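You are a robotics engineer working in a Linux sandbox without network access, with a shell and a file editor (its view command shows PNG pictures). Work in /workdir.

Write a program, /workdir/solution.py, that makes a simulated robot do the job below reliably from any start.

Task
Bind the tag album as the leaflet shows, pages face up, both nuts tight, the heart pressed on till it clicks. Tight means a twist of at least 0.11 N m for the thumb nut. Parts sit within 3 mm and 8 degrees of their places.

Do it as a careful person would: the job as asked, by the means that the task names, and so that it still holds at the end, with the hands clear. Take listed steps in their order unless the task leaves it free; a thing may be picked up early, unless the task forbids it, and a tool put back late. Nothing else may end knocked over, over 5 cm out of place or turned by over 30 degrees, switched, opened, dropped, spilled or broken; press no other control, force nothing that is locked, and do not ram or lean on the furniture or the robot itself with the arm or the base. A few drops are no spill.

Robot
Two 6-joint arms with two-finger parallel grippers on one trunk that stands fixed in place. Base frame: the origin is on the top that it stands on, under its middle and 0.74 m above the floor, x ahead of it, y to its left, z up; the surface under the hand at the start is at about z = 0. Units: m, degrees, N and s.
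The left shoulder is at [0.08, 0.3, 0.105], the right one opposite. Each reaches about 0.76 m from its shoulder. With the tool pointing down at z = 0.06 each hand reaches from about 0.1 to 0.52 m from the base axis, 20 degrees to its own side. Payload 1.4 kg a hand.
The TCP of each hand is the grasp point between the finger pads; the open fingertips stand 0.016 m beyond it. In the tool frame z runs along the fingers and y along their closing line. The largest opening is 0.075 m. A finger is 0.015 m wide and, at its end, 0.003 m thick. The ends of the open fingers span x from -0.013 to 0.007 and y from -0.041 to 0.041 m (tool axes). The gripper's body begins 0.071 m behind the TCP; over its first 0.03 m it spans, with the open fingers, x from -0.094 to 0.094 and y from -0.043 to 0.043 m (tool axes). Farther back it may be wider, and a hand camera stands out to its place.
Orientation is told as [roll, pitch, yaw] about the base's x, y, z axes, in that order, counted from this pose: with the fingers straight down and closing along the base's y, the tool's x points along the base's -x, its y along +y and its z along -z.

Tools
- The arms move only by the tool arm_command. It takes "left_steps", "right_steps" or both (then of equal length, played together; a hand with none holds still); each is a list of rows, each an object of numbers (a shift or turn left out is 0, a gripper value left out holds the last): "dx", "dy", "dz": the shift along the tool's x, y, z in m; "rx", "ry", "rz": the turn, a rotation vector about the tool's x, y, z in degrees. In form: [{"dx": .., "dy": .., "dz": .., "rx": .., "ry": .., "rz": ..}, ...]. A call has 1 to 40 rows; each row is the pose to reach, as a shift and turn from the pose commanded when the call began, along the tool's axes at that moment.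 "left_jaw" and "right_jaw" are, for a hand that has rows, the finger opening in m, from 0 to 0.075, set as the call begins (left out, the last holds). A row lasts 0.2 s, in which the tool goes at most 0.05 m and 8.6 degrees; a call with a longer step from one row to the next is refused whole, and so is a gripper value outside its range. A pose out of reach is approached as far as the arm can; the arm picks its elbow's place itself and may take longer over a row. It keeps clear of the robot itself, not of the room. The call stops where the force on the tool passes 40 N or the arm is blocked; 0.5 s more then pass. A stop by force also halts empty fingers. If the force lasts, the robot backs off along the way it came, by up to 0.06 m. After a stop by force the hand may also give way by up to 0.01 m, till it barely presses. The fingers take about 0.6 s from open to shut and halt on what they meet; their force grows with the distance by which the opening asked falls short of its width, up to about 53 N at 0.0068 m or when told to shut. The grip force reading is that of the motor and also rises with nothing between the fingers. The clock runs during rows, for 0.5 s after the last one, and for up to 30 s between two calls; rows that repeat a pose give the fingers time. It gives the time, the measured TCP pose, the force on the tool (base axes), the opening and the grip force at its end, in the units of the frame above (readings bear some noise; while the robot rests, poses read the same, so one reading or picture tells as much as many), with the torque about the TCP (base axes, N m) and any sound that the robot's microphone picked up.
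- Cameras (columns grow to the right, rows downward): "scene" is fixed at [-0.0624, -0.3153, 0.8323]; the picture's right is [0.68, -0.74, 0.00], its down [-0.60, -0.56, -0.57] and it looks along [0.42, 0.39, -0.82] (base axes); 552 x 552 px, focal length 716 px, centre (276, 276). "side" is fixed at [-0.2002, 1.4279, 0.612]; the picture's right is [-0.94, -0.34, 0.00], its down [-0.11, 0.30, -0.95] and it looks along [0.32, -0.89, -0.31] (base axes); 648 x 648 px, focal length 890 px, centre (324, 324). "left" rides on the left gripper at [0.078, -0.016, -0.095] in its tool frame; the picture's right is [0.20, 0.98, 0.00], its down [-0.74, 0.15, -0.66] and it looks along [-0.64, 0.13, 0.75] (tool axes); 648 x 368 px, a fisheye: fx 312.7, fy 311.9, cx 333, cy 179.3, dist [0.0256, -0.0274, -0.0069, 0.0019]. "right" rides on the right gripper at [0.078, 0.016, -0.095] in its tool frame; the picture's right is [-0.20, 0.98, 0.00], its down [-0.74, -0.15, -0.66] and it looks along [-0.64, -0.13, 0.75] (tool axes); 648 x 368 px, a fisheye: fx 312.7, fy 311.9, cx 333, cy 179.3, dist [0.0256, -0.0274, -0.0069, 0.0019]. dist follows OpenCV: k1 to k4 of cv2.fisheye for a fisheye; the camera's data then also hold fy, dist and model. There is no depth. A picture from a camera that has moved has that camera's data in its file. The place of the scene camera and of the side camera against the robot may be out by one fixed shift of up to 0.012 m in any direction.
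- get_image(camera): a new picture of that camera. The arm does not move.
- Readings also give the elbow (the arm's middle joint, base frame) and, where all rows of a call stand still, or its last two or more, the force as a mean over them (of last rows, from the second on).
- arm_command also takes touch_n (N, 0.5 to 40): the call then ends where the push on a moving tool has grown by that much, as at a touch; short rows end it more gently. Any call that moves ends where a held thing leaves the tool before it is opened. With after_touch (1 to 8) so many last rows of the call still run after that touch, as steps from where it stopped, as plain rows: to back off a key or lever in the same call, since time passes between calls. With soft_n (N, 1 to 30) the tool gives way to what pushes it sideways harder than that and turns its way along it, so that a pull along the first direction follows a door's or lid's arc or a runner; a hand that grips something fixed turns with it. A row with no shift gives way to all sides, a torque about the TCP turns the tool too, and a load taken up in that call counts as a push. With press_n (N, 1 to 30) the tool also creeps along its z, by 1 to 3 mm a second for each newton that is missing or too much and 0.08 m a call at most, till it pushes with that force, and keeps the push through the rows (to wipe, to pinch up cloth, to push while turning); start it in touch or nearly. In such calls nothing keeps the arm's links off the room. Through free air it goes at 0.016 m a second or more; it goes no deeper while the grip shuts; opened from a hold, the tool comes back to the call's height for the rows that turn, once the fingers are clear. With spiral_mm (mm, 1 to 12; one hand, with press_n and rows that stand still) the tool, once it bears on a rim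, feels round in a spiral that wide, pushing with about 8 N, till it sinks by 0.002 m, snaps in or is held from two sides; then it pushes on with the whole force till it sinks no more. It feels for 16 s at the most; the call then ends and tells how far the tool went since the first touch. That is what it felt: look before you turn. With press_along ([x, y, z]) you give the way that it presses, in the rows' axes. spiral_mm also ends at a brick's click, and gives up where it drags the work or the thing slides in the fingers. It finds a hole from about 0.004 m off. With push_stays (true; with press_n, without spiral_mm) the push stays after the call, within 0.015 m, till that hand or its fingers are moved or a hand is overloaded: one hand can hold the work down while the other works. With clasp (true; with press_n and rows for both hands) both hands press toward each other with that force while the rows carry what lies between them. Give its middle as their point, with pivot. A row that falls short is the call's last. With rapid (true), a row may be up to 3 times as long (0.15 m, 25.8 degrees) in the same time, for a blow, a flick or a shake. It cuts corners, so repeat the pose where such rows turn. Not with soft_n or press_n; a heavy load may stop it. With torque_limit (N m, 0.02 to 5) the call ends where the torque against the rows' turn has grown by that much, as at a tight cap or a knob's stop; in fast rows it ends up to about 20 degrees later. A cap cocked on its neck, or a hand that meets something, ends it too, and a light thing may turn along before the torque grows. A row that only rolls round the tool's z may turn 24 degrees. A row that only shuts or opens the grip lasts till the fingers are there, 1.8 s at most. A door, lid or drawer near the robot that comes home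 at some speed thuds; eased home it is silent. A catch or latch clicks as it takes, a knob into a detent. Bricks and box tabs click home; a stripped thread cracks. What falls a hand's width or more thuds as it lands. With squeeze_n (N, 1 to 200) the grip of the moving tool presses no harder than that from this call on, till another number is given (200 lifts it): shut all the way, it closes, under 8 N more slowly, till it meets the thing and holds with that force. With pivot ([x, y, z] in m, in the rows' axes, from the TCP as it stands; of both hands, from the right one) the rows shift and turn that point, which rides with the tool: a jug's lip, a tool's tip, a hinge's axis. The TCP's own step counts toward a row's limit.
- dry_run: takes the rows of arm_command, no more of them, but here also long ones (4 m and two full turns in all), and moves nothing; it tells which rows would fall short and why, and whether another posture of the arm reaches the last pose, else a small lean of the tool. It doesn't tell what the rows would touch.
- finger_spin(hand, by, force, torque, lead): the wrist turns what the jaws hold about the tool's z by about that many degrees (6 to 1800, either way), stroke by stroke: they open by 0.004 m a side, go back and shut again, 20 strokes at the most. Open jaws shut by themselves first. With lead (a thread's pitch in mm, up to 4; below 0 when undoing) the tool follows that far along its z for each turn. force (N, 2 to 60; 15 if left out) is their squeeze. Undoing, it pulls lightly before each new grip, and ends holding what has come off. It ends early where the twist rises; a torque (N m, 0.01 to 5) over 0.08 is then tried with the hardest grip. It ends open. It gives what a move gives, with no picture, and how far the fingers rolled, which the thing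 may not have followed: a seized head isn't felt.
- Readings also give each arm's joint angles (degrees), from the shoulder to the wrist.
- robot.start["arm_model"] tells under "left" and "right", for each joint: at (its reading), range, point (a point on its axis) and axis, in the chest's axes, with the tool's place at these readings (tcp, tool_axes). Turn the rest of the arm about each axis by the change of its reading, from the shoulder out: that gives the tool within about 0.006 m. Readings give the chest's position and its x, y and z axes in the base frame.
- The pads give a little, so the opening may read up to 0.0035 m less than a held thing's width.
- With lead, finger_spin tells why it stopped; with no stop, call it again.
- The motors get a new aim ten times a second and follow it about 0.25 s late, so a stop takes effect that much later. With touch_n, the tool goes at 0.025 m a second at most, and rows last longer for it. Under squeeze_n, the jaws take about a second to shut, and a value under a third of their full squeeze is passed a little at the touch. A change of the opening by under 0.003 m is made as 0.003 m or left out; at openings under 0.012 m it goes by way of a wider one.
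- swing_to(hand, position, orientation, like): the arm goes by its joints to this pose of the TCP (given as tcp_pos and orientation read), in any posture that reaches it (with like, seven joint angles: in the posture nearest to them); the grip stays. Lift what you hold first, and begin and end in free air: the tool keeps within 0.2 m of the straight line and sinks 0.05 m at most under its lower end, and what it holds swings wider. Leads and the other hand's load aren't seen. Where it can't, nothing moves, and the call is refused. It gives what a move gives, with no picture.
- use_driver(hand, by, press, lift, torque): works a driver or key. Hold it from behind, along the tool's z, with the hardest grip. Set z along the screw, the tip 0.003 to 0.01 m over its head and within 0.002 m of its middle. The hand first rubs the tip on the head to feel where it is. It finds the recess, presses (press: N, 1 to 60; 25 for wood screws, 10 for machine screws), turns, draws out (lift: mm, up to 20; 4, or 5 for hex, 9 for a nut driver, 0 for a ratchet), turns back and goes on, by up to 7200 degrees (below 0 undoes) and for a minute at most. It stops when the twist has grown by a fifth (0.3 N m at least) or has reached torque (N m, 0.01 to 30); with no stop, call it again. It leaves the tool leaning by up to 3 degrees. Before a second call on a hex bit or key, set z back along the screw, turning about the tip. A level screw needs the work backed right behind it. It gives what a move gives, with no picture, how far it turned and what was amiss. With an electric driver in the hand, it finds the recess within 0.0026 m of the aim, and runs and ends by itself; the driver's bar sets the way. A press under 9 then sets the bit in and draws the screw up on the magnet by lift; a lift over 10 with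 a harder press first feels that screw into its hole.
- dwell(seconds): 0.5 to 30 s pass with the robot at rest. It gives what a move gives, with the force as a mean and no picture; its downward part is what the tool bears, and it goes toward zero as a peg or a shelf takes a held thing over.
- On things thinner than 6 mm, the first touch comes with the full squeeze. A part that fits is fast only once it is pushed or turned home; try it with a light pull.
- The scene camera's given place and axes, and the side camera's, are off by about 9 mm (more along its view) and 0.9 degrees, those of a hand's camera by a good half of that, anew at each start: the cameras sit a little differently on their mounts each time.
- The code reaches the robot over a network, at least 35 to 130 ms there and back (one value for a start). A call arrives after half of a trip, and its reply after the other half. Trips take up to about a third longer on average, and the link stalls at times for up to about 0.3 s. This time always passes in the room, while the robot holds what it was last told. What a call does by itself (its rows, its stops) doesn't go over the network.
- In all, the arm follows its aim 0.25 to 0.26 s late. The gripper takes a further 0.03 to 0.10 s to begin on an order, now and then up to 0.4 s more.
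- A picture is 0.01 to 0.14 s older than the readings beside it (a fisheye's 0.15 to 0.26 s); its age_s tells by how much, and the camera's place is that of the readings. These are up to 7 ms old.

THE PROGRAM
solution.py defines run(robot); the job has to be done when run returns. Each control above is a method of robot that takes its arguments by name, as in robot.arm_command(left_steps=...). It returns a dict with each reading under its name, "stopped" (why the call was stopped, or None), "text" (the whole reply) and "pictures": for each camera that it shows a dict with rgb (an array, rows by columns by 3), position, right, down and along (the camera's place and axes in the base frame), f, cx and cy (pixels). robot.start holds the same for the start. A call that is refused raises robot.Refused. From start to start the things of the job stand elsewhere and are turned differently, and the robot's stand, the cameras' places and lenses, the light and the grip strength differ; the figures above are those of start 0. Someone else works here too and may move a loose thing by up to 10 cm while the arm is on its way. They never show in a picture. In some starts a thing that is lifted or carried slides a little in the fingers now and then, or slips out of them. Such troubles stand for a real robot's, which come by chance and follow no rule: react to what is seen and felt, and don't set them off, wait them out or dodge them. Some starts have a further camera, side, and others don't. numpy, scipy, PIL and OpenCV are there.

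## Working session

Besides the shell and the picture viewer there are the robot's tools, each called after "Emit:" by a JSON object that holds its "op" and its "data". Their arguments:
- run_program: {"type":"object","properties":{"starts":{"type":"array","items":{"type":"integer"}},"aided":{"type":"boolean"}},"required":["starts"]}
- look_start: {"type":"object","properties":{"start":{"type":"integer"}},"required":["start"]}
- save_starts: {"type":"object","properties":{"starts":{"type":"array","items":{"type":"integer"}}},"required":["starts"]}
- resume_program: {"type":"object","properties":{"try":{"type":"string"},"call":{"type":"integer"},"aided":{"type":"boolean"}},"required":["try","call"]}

Start 0 reads:
t: 0.0
left_tcp_pos: [0.3968, 0.2967, 0.1102]
left_orientation: [-0.2, 1.4, 0.0]
left_force: [-0.7, 0.0, -0.9]
left_wrist_torque: [0.01, 0.0, 0.03]
left_gripper_width: 0.0751
left_grasp_force: 0.0
left_joint angles: [0.4, 25.7, 0.0, 76.6, 79.1, 89.8, 0.4]
left_elbow: [0.1949, 0.299, 0.3429]
right_tcp_pos: [0.3978, -0.2965, 0.1186]
right_orientation: [0.2, 1.9, -0.1]
right_force: [0.4, -0.7, -0.6]
right_wrist_torque: [-0.01, -0.01, -0.02]
right_gripper_width: 0.0751
right_grasp_force: 0.1
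right_joint angles: [0.4, 26.6, 0.0, 73.5, 81.9, 89.7, 0.5]
right_elbow: [0.1979, -0.2991, 0.3409]
chest position: [0.0, -0.0001, 0.1051]
chest axes: [[1.0, 0.0, 0.0], [0.0, 1.0, 0.0], [0.0, 0.0, 1.0]]
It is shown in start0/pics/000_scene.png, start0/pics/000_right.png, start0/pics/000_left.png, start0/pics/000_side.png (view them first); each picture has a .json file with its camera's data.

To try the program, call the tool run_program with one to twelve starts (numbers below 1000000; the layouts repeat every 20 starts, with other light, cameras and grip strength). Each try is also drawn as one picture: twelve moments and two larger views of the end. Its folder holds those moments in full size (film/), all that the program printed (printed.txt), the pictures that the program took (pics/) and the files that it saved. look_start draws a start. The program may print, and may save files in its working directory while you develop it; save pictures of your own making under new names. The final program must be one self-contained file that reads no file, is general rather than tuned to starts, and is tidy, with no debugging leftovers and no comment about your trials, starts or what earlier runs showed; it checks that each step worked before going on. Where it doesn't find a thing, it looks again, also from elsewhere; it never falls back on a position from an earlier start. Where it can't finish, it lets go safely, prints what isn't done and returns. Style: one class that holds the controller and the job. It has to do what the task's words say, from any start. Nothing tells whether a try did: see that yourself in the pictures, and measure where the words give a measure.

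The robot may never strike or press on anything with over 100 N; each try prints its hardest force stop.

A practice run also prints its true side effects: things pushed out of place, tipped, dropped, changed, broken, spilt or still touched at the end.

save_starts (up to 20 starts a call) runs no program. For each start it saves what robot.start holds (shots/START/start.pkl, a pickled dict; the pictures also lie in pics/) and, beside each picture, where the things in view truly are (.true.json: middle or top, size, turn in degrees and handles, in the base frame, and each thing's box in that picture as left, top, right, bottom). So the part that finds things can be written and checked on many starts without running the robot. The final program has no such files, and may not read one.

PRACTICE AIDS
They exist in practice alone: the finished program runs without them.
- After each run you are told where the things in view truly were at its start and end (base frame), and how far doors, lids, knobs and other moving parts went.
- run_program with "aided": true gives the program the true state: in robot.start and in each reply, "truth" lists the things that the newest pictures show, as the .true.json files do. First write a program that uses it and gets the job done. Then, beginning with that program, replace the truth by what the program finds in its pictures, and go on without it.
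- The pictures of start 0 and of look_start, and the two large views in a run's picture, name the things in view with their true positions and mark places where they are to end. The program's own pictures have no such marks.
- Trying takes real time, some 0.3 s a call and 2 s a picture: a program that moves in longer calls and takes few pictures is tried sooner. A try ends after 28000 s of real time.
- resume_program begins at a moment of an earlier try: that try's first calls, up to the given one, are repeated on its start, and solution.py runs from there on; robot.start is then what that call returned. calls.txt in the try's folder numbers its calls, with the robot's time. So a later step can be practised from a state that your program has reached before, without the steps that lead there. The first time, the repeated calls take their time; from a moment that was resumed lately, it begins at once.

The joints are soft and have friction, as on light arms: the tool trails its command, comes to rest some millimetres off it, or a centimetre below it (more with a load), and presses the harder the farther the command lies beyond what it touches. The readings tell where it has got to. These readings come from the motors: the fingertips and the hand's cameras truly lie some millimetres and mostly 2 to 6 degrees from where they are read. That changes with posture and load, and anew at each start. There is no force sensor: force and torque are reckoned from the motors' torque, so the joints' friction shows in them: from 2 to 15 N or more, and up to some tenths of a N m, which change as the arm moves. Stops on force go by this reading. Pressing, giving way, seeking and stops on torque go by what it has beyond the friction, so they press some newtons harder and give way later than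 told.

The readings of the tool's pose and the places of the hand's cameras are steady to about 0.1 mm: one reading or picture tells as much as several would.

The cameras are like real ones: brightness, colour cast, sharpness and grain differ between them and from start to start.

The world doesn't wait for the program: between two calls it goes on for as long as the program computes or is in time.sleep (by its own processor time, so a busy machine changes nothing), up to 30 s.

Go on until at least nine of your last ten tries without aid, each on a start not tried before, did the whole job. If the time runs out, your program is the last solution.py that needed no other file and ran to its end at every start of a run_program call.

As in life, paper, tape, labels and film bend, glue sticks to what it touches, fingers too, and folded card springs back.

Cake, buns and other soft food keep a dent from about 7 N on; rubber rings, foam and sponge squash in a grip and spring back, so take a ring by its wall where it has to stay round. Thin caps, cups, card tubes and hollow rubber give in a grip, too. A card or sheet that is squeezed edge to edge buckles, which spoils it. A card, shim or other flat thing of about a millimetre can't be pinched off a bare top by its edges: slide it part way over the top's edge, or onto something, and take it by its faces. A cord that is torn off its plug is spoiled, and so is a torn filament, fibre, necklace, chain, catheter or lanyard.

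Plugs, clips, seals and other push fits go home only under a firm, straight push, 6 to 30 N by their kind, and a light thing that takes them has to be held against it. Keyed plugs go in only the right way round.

```bash
cd /workdir; ls -laR . | head -50; for f in start0/pics/*.json; do echo $f; cat $f; echo; done; nproc; free -g; python3 -c "import cv2, scipy, numpy; print(cv2.__version__, scipy.__version__, numpy.__version__)"; pip list 2>/dev/null
```

```text
.:
total 16
drwxr-xr-x  4 agent agent 4096 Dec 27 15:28 .
drwxr-xr-x 22 root  root  4096 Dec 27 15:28 ..
drwxr-xr-x  2 agent agent 4096 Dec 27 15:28 pics
drwxr-xr-x  3 agent agent 4096 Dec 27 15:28 start0

./pics:
total 8
drwxr-xr-x 2 agent agent 4096 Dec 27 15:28 .
drwxr-xr-x 4 agent agent 4096 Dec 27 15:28 ..

./start0:
total 12
drwxr-xr-x 3 agent agent 4096 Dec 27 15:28 .
drwxr-xr-x 4 agent agent 4096 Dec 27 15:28 ..
drwxr-xr-x 2 agent agent 4096 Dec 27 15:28 pics

./start0/pics:
total 1920
drwxr-xr-x 2 agent agent   4096 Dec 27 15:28 .
drwxr-xr-x 3 agent agent   4096 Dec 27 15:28 ..
-rw-r--r-- 1 agent agent    275 Jan  1  1970 000_left.json
-rw-r--r-- 1 agent agent 391844 Jan  1  1970 000_left.png
-rw-r--r-- 1 agent agent    277 Jan  1  1970 000_right.json
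-rw-r--r-- 1 agent agent 376473 Jan  1  1970 000_right.png
-rw-r--r-- 1 agent agent    199 Jan  1  1970 000_scene.json
-rw-r--r-- 1 agent agent 545809 Jan  1  1970 000_scene.png
-rw-r--r-- 1 agent agent    199 Jan  1  1970 000_side.json
-rw-r--r-- 1 agent agent 621689 Jan  1  1970 000_side.png
start0/pics/000_left.json
{"position": [0.3208, 0.2814, 0.2064], "right": [-0.2019, 0.9794, 0.0013], "down": [0.7543, 0.1546, 0.6381], "along": [0.6248, 0.1298, -0.7699], "f": 312.7, "cx": 333.0, "cy": 179.3, "fy": 311.9, "dist": [0.0256, -0.0274, -0.0069, 0.0019], "model": "fisheye", "age_s": 0.196}
start0/pics/000_right.json
{"position": [0.3229, -0.2808, 0.2167], "right": [0.2052, 0.9787, -0.0026], "down": [0.7597, -0.1576, 0.6308], "along": [0.617, -0.1314, -0.7759], "f": 312.7, "cx": 333.0, "cy": 179.3, "fy": 311.9, "dist": [0.0256, -0.0274, -0.0069, 0.0019], "model": "fisheye", "age_s": 0.216}
start0/pics/000_scene.json
{"position": [-0.0624, -0.3153, 0.8323], "right": [0.6778, -0.7353, 0.0], "down": [-0.6021, -0.5551, -0.5739], "along": [0.4219, 0.3889, -0.819], "f": 715.7, "cx": 276.0, "cy": 276.0, "age_s": 0.023}
start0/pics/000_side.json
{"position": [-0.2002, 1.4279, 0.612], "right": [-0.9409, -0.3387, 0.0], "down": [-0.1065, 0.2959, -0.9493], "along": [0.3215, -0.8932, -0.3144], "f": 890.2, "cx": 324.0, "cy": 324.0, "age_s": 0.048}
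2
               total        used        free      shared  buff/cache   available
Mem:               3           0           3           0           0           3
Swap:              0           0           0
4.12.0 1.16.1 2.3.5
```

View /workdir/start0/pics/000_scene.png

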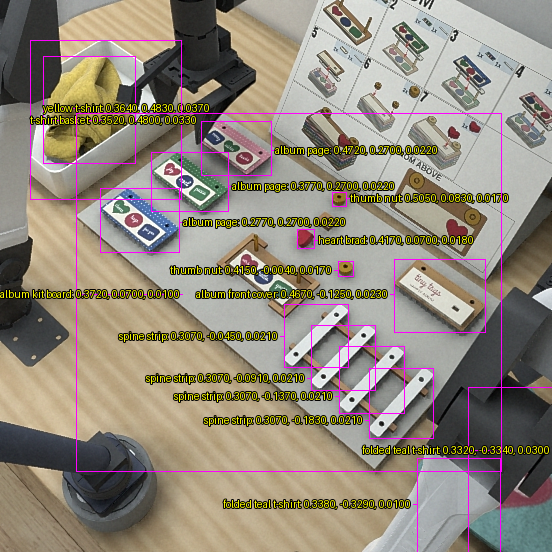

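View /workdir/start0/pics/000_right.png

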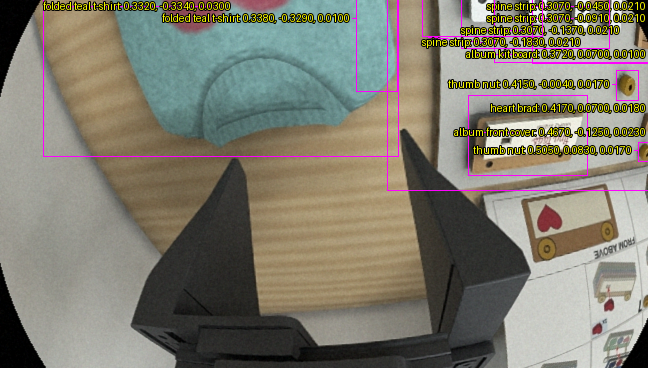

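View /workdir/start0/pics/000_left.png

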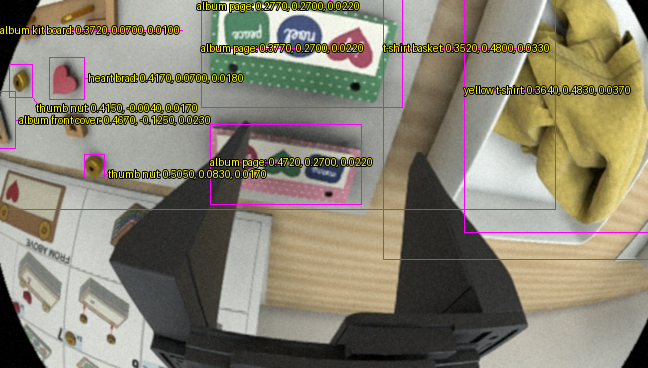

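View /workdir/start0/pics/000_side.png

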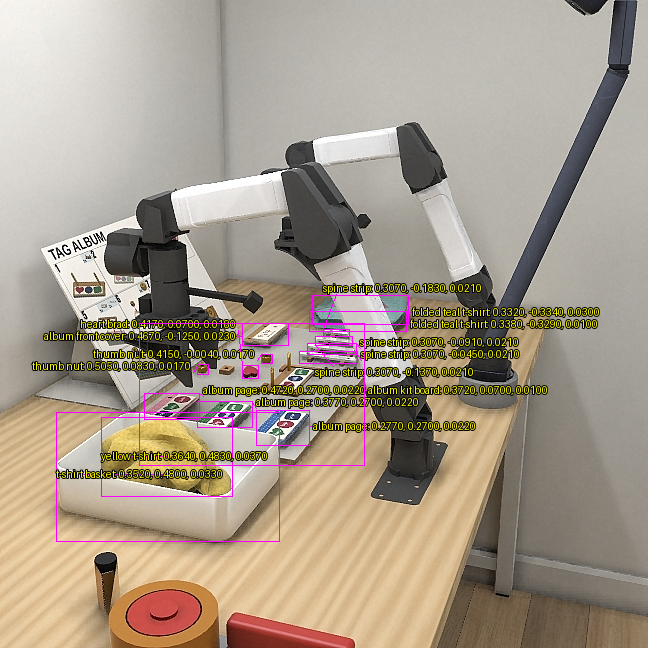

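Emit:
{"op": "save_starts", "data": {"starts": [0,1,2,3,4,5,6,7,8,9,10,11,12,13,14,15,16,17,18,19]}}

```text
shots/0: start.pkl, pics/000_scene.true.json, pics/000_right.true.json, pics/000_left.true.json, pics/000_side.true.json
shots/1: start.pkl, pics/000_scene.true.json, pics/000_right.true.json, pics/000_left.true.json, pics/000_side.true.json
shots/2: start.pkl, pics/000_scene.true.json, pics/000_right.true.json, pics/000_left.true.json, pics/000_side.true.json
shots/3: start.pkl, pics/000_scene.true.json, pics/000_right.true.json, pics/000_left.true.json, pics/000_side.true.json
shots/4: start.pkl, pics/000_scene.true.json, pics/000_right.true.json, pics/000_left.true.json, pics/000_side.true.json
shots/5: start.pkl, pics/000_scene.true.json, pics/000_right.true.json, pics/000_left.true.json, pics/000_side.true.json
shots/6: start.pkl, pics/000_scene.true.json, pics/000_right.true.json, pics/000_left.true.json, pics/000_side.true.json
shots/7: start.pkl, pics/000_scene.true.json, pics/000_right.true.json, pics/000_left.true.json, pics/000_side.true.json
shots/8: start.pkl, pics/000_scene.true.json, pics/000_right.true.json, pics/000_left.true.json, pics/000_side.true.json
shots/9: start.pkl, pics/000_scene.true.json, pics/000_right.true.json, pics/000_left.true.json, pics/000_side.true.json
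shots/10: start.pkl, pics/000_scene.true.json, pics/000_right.true.json, pics/000_left.true.json, pics/000_side.true.json
shots/11: start.pkl, pics/000_scene.true.json, pics/000_right.true.json, pics/000_left.true.json, pics/000_side.true.json
shots/12: start.pkl, pics/000_scene.true.json, pics/000_right.true.json, pics/000_left.true.json, pics/000_side.true.json
shots/13: start.pkl, pics/000_scene.true.json, pics/000_right.true.json, pics/000_left.true.json, pics/000_side.true.json
shots/14: start.pkl, pics/000_scene.true.json, pics/000_right.true.json, pics/000_left.true.json, pics/000_side.true.json
shots/15: start.pkl, pics/000_scene.true.json, pics/000_right.true.json, pics/000_left.true.json, pics/000_side.true.json
shots/16: start.pkl, pics/000_scene.true.json, pics/000_right.true.json, pics/000_left.true.json, pics/000_side.true.json
shots/17: start.pkl, pics/000_scene.true.json, pics/000_right.true.json, pics/000_left.true.json, pics/000_side.true.json
shots/18: start.pkl, pics/000_scene.true.json, pics/000_right.true.json, pics/000_left.true.json, pics/000_side.true.json
shots/19: start.pkl, pics/000_scene.true.json, pics/000_right.true.json, pics/000_left.true.json, pics/000_side.true.json
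```

```bash
cd /workdir; ls -R shots/0; cat shots/0/pics/000_scene.true.json; python3 -c "
import pickle
d=pickle.load(open('shots/0/start.pkl','rb'))
for k,v in d.items():
    if k=='pictures':
        for c,p in v.items(): print(c,{a:(b if a!='rgb' else b.shape) for a,b in p.items()})
    else: print(k,':',v)
"
```

```text
shots/0:
pics
start.pkl

shots/0/pics:
000_left.json
000_left.png
000_left.true.json
000_right.json
000_right.png
000_right.true.json
000_scene.json
000_scene.png
000_scene.true.json
000_side.json
000_side.png
000_side.true.json
{"time_s": 0.0, "things": [{"name": "spine strip", "centre": [0.307, -0.045, 0.021], "size": [0.112, 0.016, 0.004], "yaw": 0.0, "tilt": 0, "foot_top_z": [0.019, 0.023], "box": [284, 304, 348, 367]}, {"name": "album page", "centre": [0.377, 0.27, 0.022], "size": [0.112, 0.056, 0.007], "yaw": -90.0, "tilt": 0, "foot_top_z": [0.019, 0.025], "box": [151, 152, 228, 211]}, {"name": "spine strip", "centre": [0.307, -0.091, 0.021], "size": [0.112, 0.016, 0.004], "yaw": 0.0, "tilt": 0, "foot_top_z": [0.019, 0.023], "box": [311, 325, 375, 390]}, {"name": "album page", "centre": [0.277, 0.27, 0.022], "size": [0.112, 0.056, 0.007], "yaw": -90.0, "tilt": 0, "foot_top_z": [0.019, 0.025], "box": [100, 188, 179, 252]}, {"name": "spine strip", "centre": [0.307, -0.137, 0.021], "size": [0.112, 0.016, 0.004], "yaw": 0.0, "tilt": 0, "foot_top_z": [0.019, 0.023], "box": [339, 346, 404, 413]}, {"name": "album page", "centre": [0.472, 0.27, 0.022], "size": [0.112, 0.056, 0.007], "yaw": -90.0, "tilt": 0, "foot_top_z": [0.019, 0.025], "box": [201, 121, 271, 175]}, {"name": "spine strip", "centre": [0.307, -0.183, 0.021], "size": [0.112, 0.016, 0.004], "yaw": 0.0, "tilt": 0, "foot_top_z": [0.019, 0.023], "box": [369, 368, 433, 438]}, {"name": "album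 front cover", "centre": [0.467, -0.125, 0.023], "size": [0.112, 0.056, 0.009], "yaw": -90.0, "tilt": 0, "foot_top_z": [0.019, 0.028], "box": [394, 259, 485, 332]}, {"name": "thumb nut", "centre": [0.415, -0.004, 0.017], "size": [0.02, 0.02, 0.012], "yaw": -146.0, "tilt": 0, "foot_top_z": [0.011, 0.023], "box": [338, 261, 353, 276]}, {"name": "thumb nut", "centre": [0.505, 0.083, 0.017], "size": [0.02, 0.02, 0.012], "yaw": 89.0, "tilt": 0, "foot_top_z": [0.011, 0.023], "box": [332, 192, 346, 206]}, {"name": "heart brad", "centre": [0.417, 0.07, 0.018], "size": [0.028, 0.024, 0.014], "yaw": 41.0, "tilt": 26, "foot_top_z": [0.006, 0.029], "box": [297, 229, 314, 248]}, {"name": "folded teal t-shirt", "centre": [0.332, -0.334, 0.03], "size": [0.18, 0.199, 0.02], "yaw": -89.0, "tilt": 0, "foot_top_z": [0.02, 0.041], "box": [468, 387, 552, 552]}, {"name": "folded teal t-shirt", "centre": [0.338, -0.329, 0.01], "size": [0.18, 0.199, 0.02], "yaw": -91.0, "tilt": 0, "foot_top_z": [-0.002, 0.022], "box": [417, 458, 500, 552]}, {"name": "yellow t-shirt", "centre": [0.364, 0.483, 0.037], "corners": [[0.266, 0.48, 0.008], [0.39, 0.39, 0.007], [0.438, 0.51, 0.07], [0.376, 0.571, 0.014]], "top_z": 0.104, "own_corners": [[0.378, 0.434, 0.005], [0.318, 0.452, 0.006], [0.277, 0.481, 0.005], [0.377, 0.518, 0.006]], "lies_open": 0.18, "neck": [0.318, 0.465, 0.051], "box": [43, 56, 135, 163]}, {"name": "t-shirt basket", "centre": [0.352, 0.48, 0.033], "size": [0.25, 0.19, 0.065], "yaw": 0.0, "tilt": 0, "foot_top_z": [0.0, 0.065], "box": [30, 40, 181, 199]}, {"name": "album kit board", "centre": [0.372, 0.07, 0.01], "size": [0.56, 0.3, 0.02], "yaw": -90.0, "tilt": 0, "foot_top_z": [0.0, 0.02], "box": [76, 113, 501, 471]}]}stopped : None
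text : t: 0.0
left_tcp_pos: [0.3968, 0.2967, 0.1102]
left_orientation: [-0.2, 1.4, 0.0]
left_force: [-0.7, 0.0, -0.9]
left_wrist_torque: [0.01, 0.0, 0.03]
left_gripper_width: 0.0751
left_grasp_force: 0.0
left_joint angles: [0.4, 25.7, 0.0, 76.6, 79.1, 89.8, 0.4]
left_elbow: [0.1949, 0.299, 0.3429]
right_tcp_pos: [0.3978, -0.2965, 0.1186]
right_orientation: [0.2, 1.9, -0.1]
right_force: [0.4, -0.7, -0.6]
right_wrist_torque: [-0.01, -0.01, -0.02]
right_gripper_width: 0.0751
right_grasp_force: 0.1
right_joint angles: [0.4, 26.6, 0.0, 73.5, 81.9, 89.7, 0.5]
right_elbow: [0.1979, -0.2991, 0.3409]
chest position: [0.0, -0.0001, 0.1051]
chest axes: [[1.0, 0.0, 0.0], [0.0, 1.0, 0.0], [0.0, 0.0, 1.0]]
t : 0.0
left_tcp_pos : [0.3968, 0.2967, 0.1102]
left_orientation : [-0.2, 1.4, 0.0]
left_force : [-0.7, 0.0, -0.9]
left_wrist_torque : [0.01, 0.0, 0.03]
left_gripper_width : 0.0751
left_grasp_force : 0.0
left_joint angles : [0.4, 25.7, 0.0, 76.6, 79.1, 89.8, 0.4]
left_elbow : [0.1949, 0.299, 0.3429]
right_tcp_pos : [0.3978, -0.2965, 0.1186]
right_orientation : [0.2, 1.9, -0.1]
right_force : [0.4, -0.7, -0.6]
right_wrist_torque : [-0.01, -0.01, -0.02]
right_gripper_width : 0.0751
right_grasp_force : 0.1
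right_joint angles : [0.4, 26.6, 0.0, 73.5, 81.9, 89.7, 0.5]
right_elbow : [0.1979, -0.2991, 0.3409]
chest position : [0.0, -0.0001, 0.1051]
chest axes : [[1.0, 0.0, 0.0], [0.0, 1.0, 0.0], [0.0, 0.0, 1.0]]
scene {'position': array([-0.0624, -0.3153,  0.8323]), 'right': array([ 0.6778, -0.7353,  0.    ]), 'down': array([-0.6021, -0.5551, -0.5739]), 'along': array([ 0.4219,  0.3889, -0.819 ]), 'f': 715.7, 'cx': 276.0, 'cy': 276.0, 'age_s': 0.023, 'rgb': (552, 552, 3)}
right {'position': array([ 0.3229, -0.2808,  0.2167]), 'right': array([ 0.2052,  0.9787, -0.0026]), 'down': array([ 0.7597, -0.1576,  0.6308]), 'along': array([ 0.617 , -0.1314, -0.7759]), 'f': 312.7, 'cx': 333.0, 'cy': 179.3, 'fy': 311.9, 'dist': array([ 0.0256, -0.0274, -0.0069,  0.0019]), 'model': 'fisheye', 'age_s': 0.216, 'rgb': (368, 648, 3)}
left {'position': array([0.3208, 0.2814, 0.2064]), 'right': array([-0.2019,  0.9794,  0.0013]), 'down': array([0.7543, 0.1546, 0.6381]), 'along': array([ 0.6248,  0.1298, -0.7699]), 'f': 312.7, 'cx': 333.0, 'cy': 179.3, 'fy': 311.9, 'dist': array([ 0.0256, -0.0274, -0.0069,  0.0019]), 'model': 'fisheye', 'age_s': 0.196, 'rgb': (368, 648, 3)}
side {'position': array([-0.2002,  1.4279,  0.612 ]), 'right': array([-0.9409, -0.3387,  0.    ]), 'down': array([-0.1065,  0.2959, -0.9493]), 'along': array([ 0.3215, -0.8932, -0.3144]), 'f': 890.2, 'cx': 324.0, 'cy': 324.0, 'age_s': 0.048, 'rgb': (648, 648, 3)}
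arm_model : {'left': {'at': [0.4, 25.71, 0.0, 76.59, 79.09, 89.76, 0.4], 'range': [[-148.0, 173.0], [-88.0, 118.0], [0.0, 0.0], [2.0, 175.0], [-88.0, 88.0], [2.0, 178.0], [-118.0, 118.0]], 'point': [[0.06, 0.3, -0.0409], [0.08, 0.2998, 0.0], [0.08, 0.2998, 0.0], [0.1945, 0.299, 0.2379], [0.4467, 0.2973, 0.2444], [0.4844, 0.2971, 0.1694], [0.444, 0.2972, 0.1351]], 'axis': [[0.0, 0.0, -1.0], [0.0069, 1.0, 0.0], [0.0, 0.0, 0.0], [0.0069, 1.0, 0.0], [0.0069, 1.0, 0.0], [0.9997, -0.0069, -0.0241], [0.0241, 0.0039, 0.9997]], 'slides': [False, False, False, False, False, False, False], 'tcp': [0.3969, 0.2967, 0.0052], 'tool_axes': [[-0.9997, 0.0, 0.0241], [-0.0001, 1.0, -0.0039], [-0.0241, -0.0039, -0.9997]]}, 'right': {'at': [0.4, 26.59, 0.0, 73.49, 81.87, 89.75, 0.47], 'range': [[-148.0, 173.0], [-88.0, 118.0], [0.0, 0.0], [2.0, 175.0], [-88.0, 88.0], [2.0, 178.0], [-118.0, 118.0]], 'point': [[0.06, -0.3, -0.0409], [0.08, -0.2998, 0.0], [0.08, -0.2998, 0.0], [0.1981, -0.299, 0.2361], [0.4499, -0.2972, 0.2523], [0.4868, -0.297, 0.177], [0.4461, -0.2971, 0.1431]], 'axis': [[0.0, 0.0, 1.0], [-0.007, 1.0, 0.0], [0.0, 0.0, 0.0], [-0.007, 1.0, 0.0], [-0.007, 1.0, 0.0], [-0.9994, -0.007, 0.034], [-0.034, 0.0041, -0.9994]], 'slides': [False, False, False, False, False, False, False], 'tcp': [0.3977, -0.2965, 0.0137], 'tool_axes': [[-0.9994, 0.0012, 0.034], [0.0014, 1.0, 0.0041], [-0.034, 0.0041, -0.9994]]}}
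```

```bash
cd /workdir; mkdir -p v; python3 -c "
from PIL import Image
for k in range(2):
    ims=[Image.open(f'shots/{i}/pics/000_scene.png') for i in range(k*10,k*10+10)]
    print([i.size for i in ims])
for k in range(4):
    W=Image.new('RGB',(1680,1120))
    for j in range(6):
        i=k*6+j
        if i<20: W.paste(Image.open(f'shots/{i}/pics/000_scene.png').resize((560,560)),((j%3)*560,(j//3)*560))
    W.save(f'v/m{k}.png')
Image.open('shots/0/pics/000_scene.png').resize((1656,1656),Image.LANCZOS).save('v/s0.png')
"
```

```text
[(552, 552), (552, 552), (552, 552), (552, 552), (552, 552), (552, 552), (552, 552), (552, 552), (552, 552), (552, 552)]
[(552, 552), (552, 552), (552, 552), (552, 552), (552, 552), (552, 552), (552, 552), (552, 552), (552, 552), (552, 552)]
```

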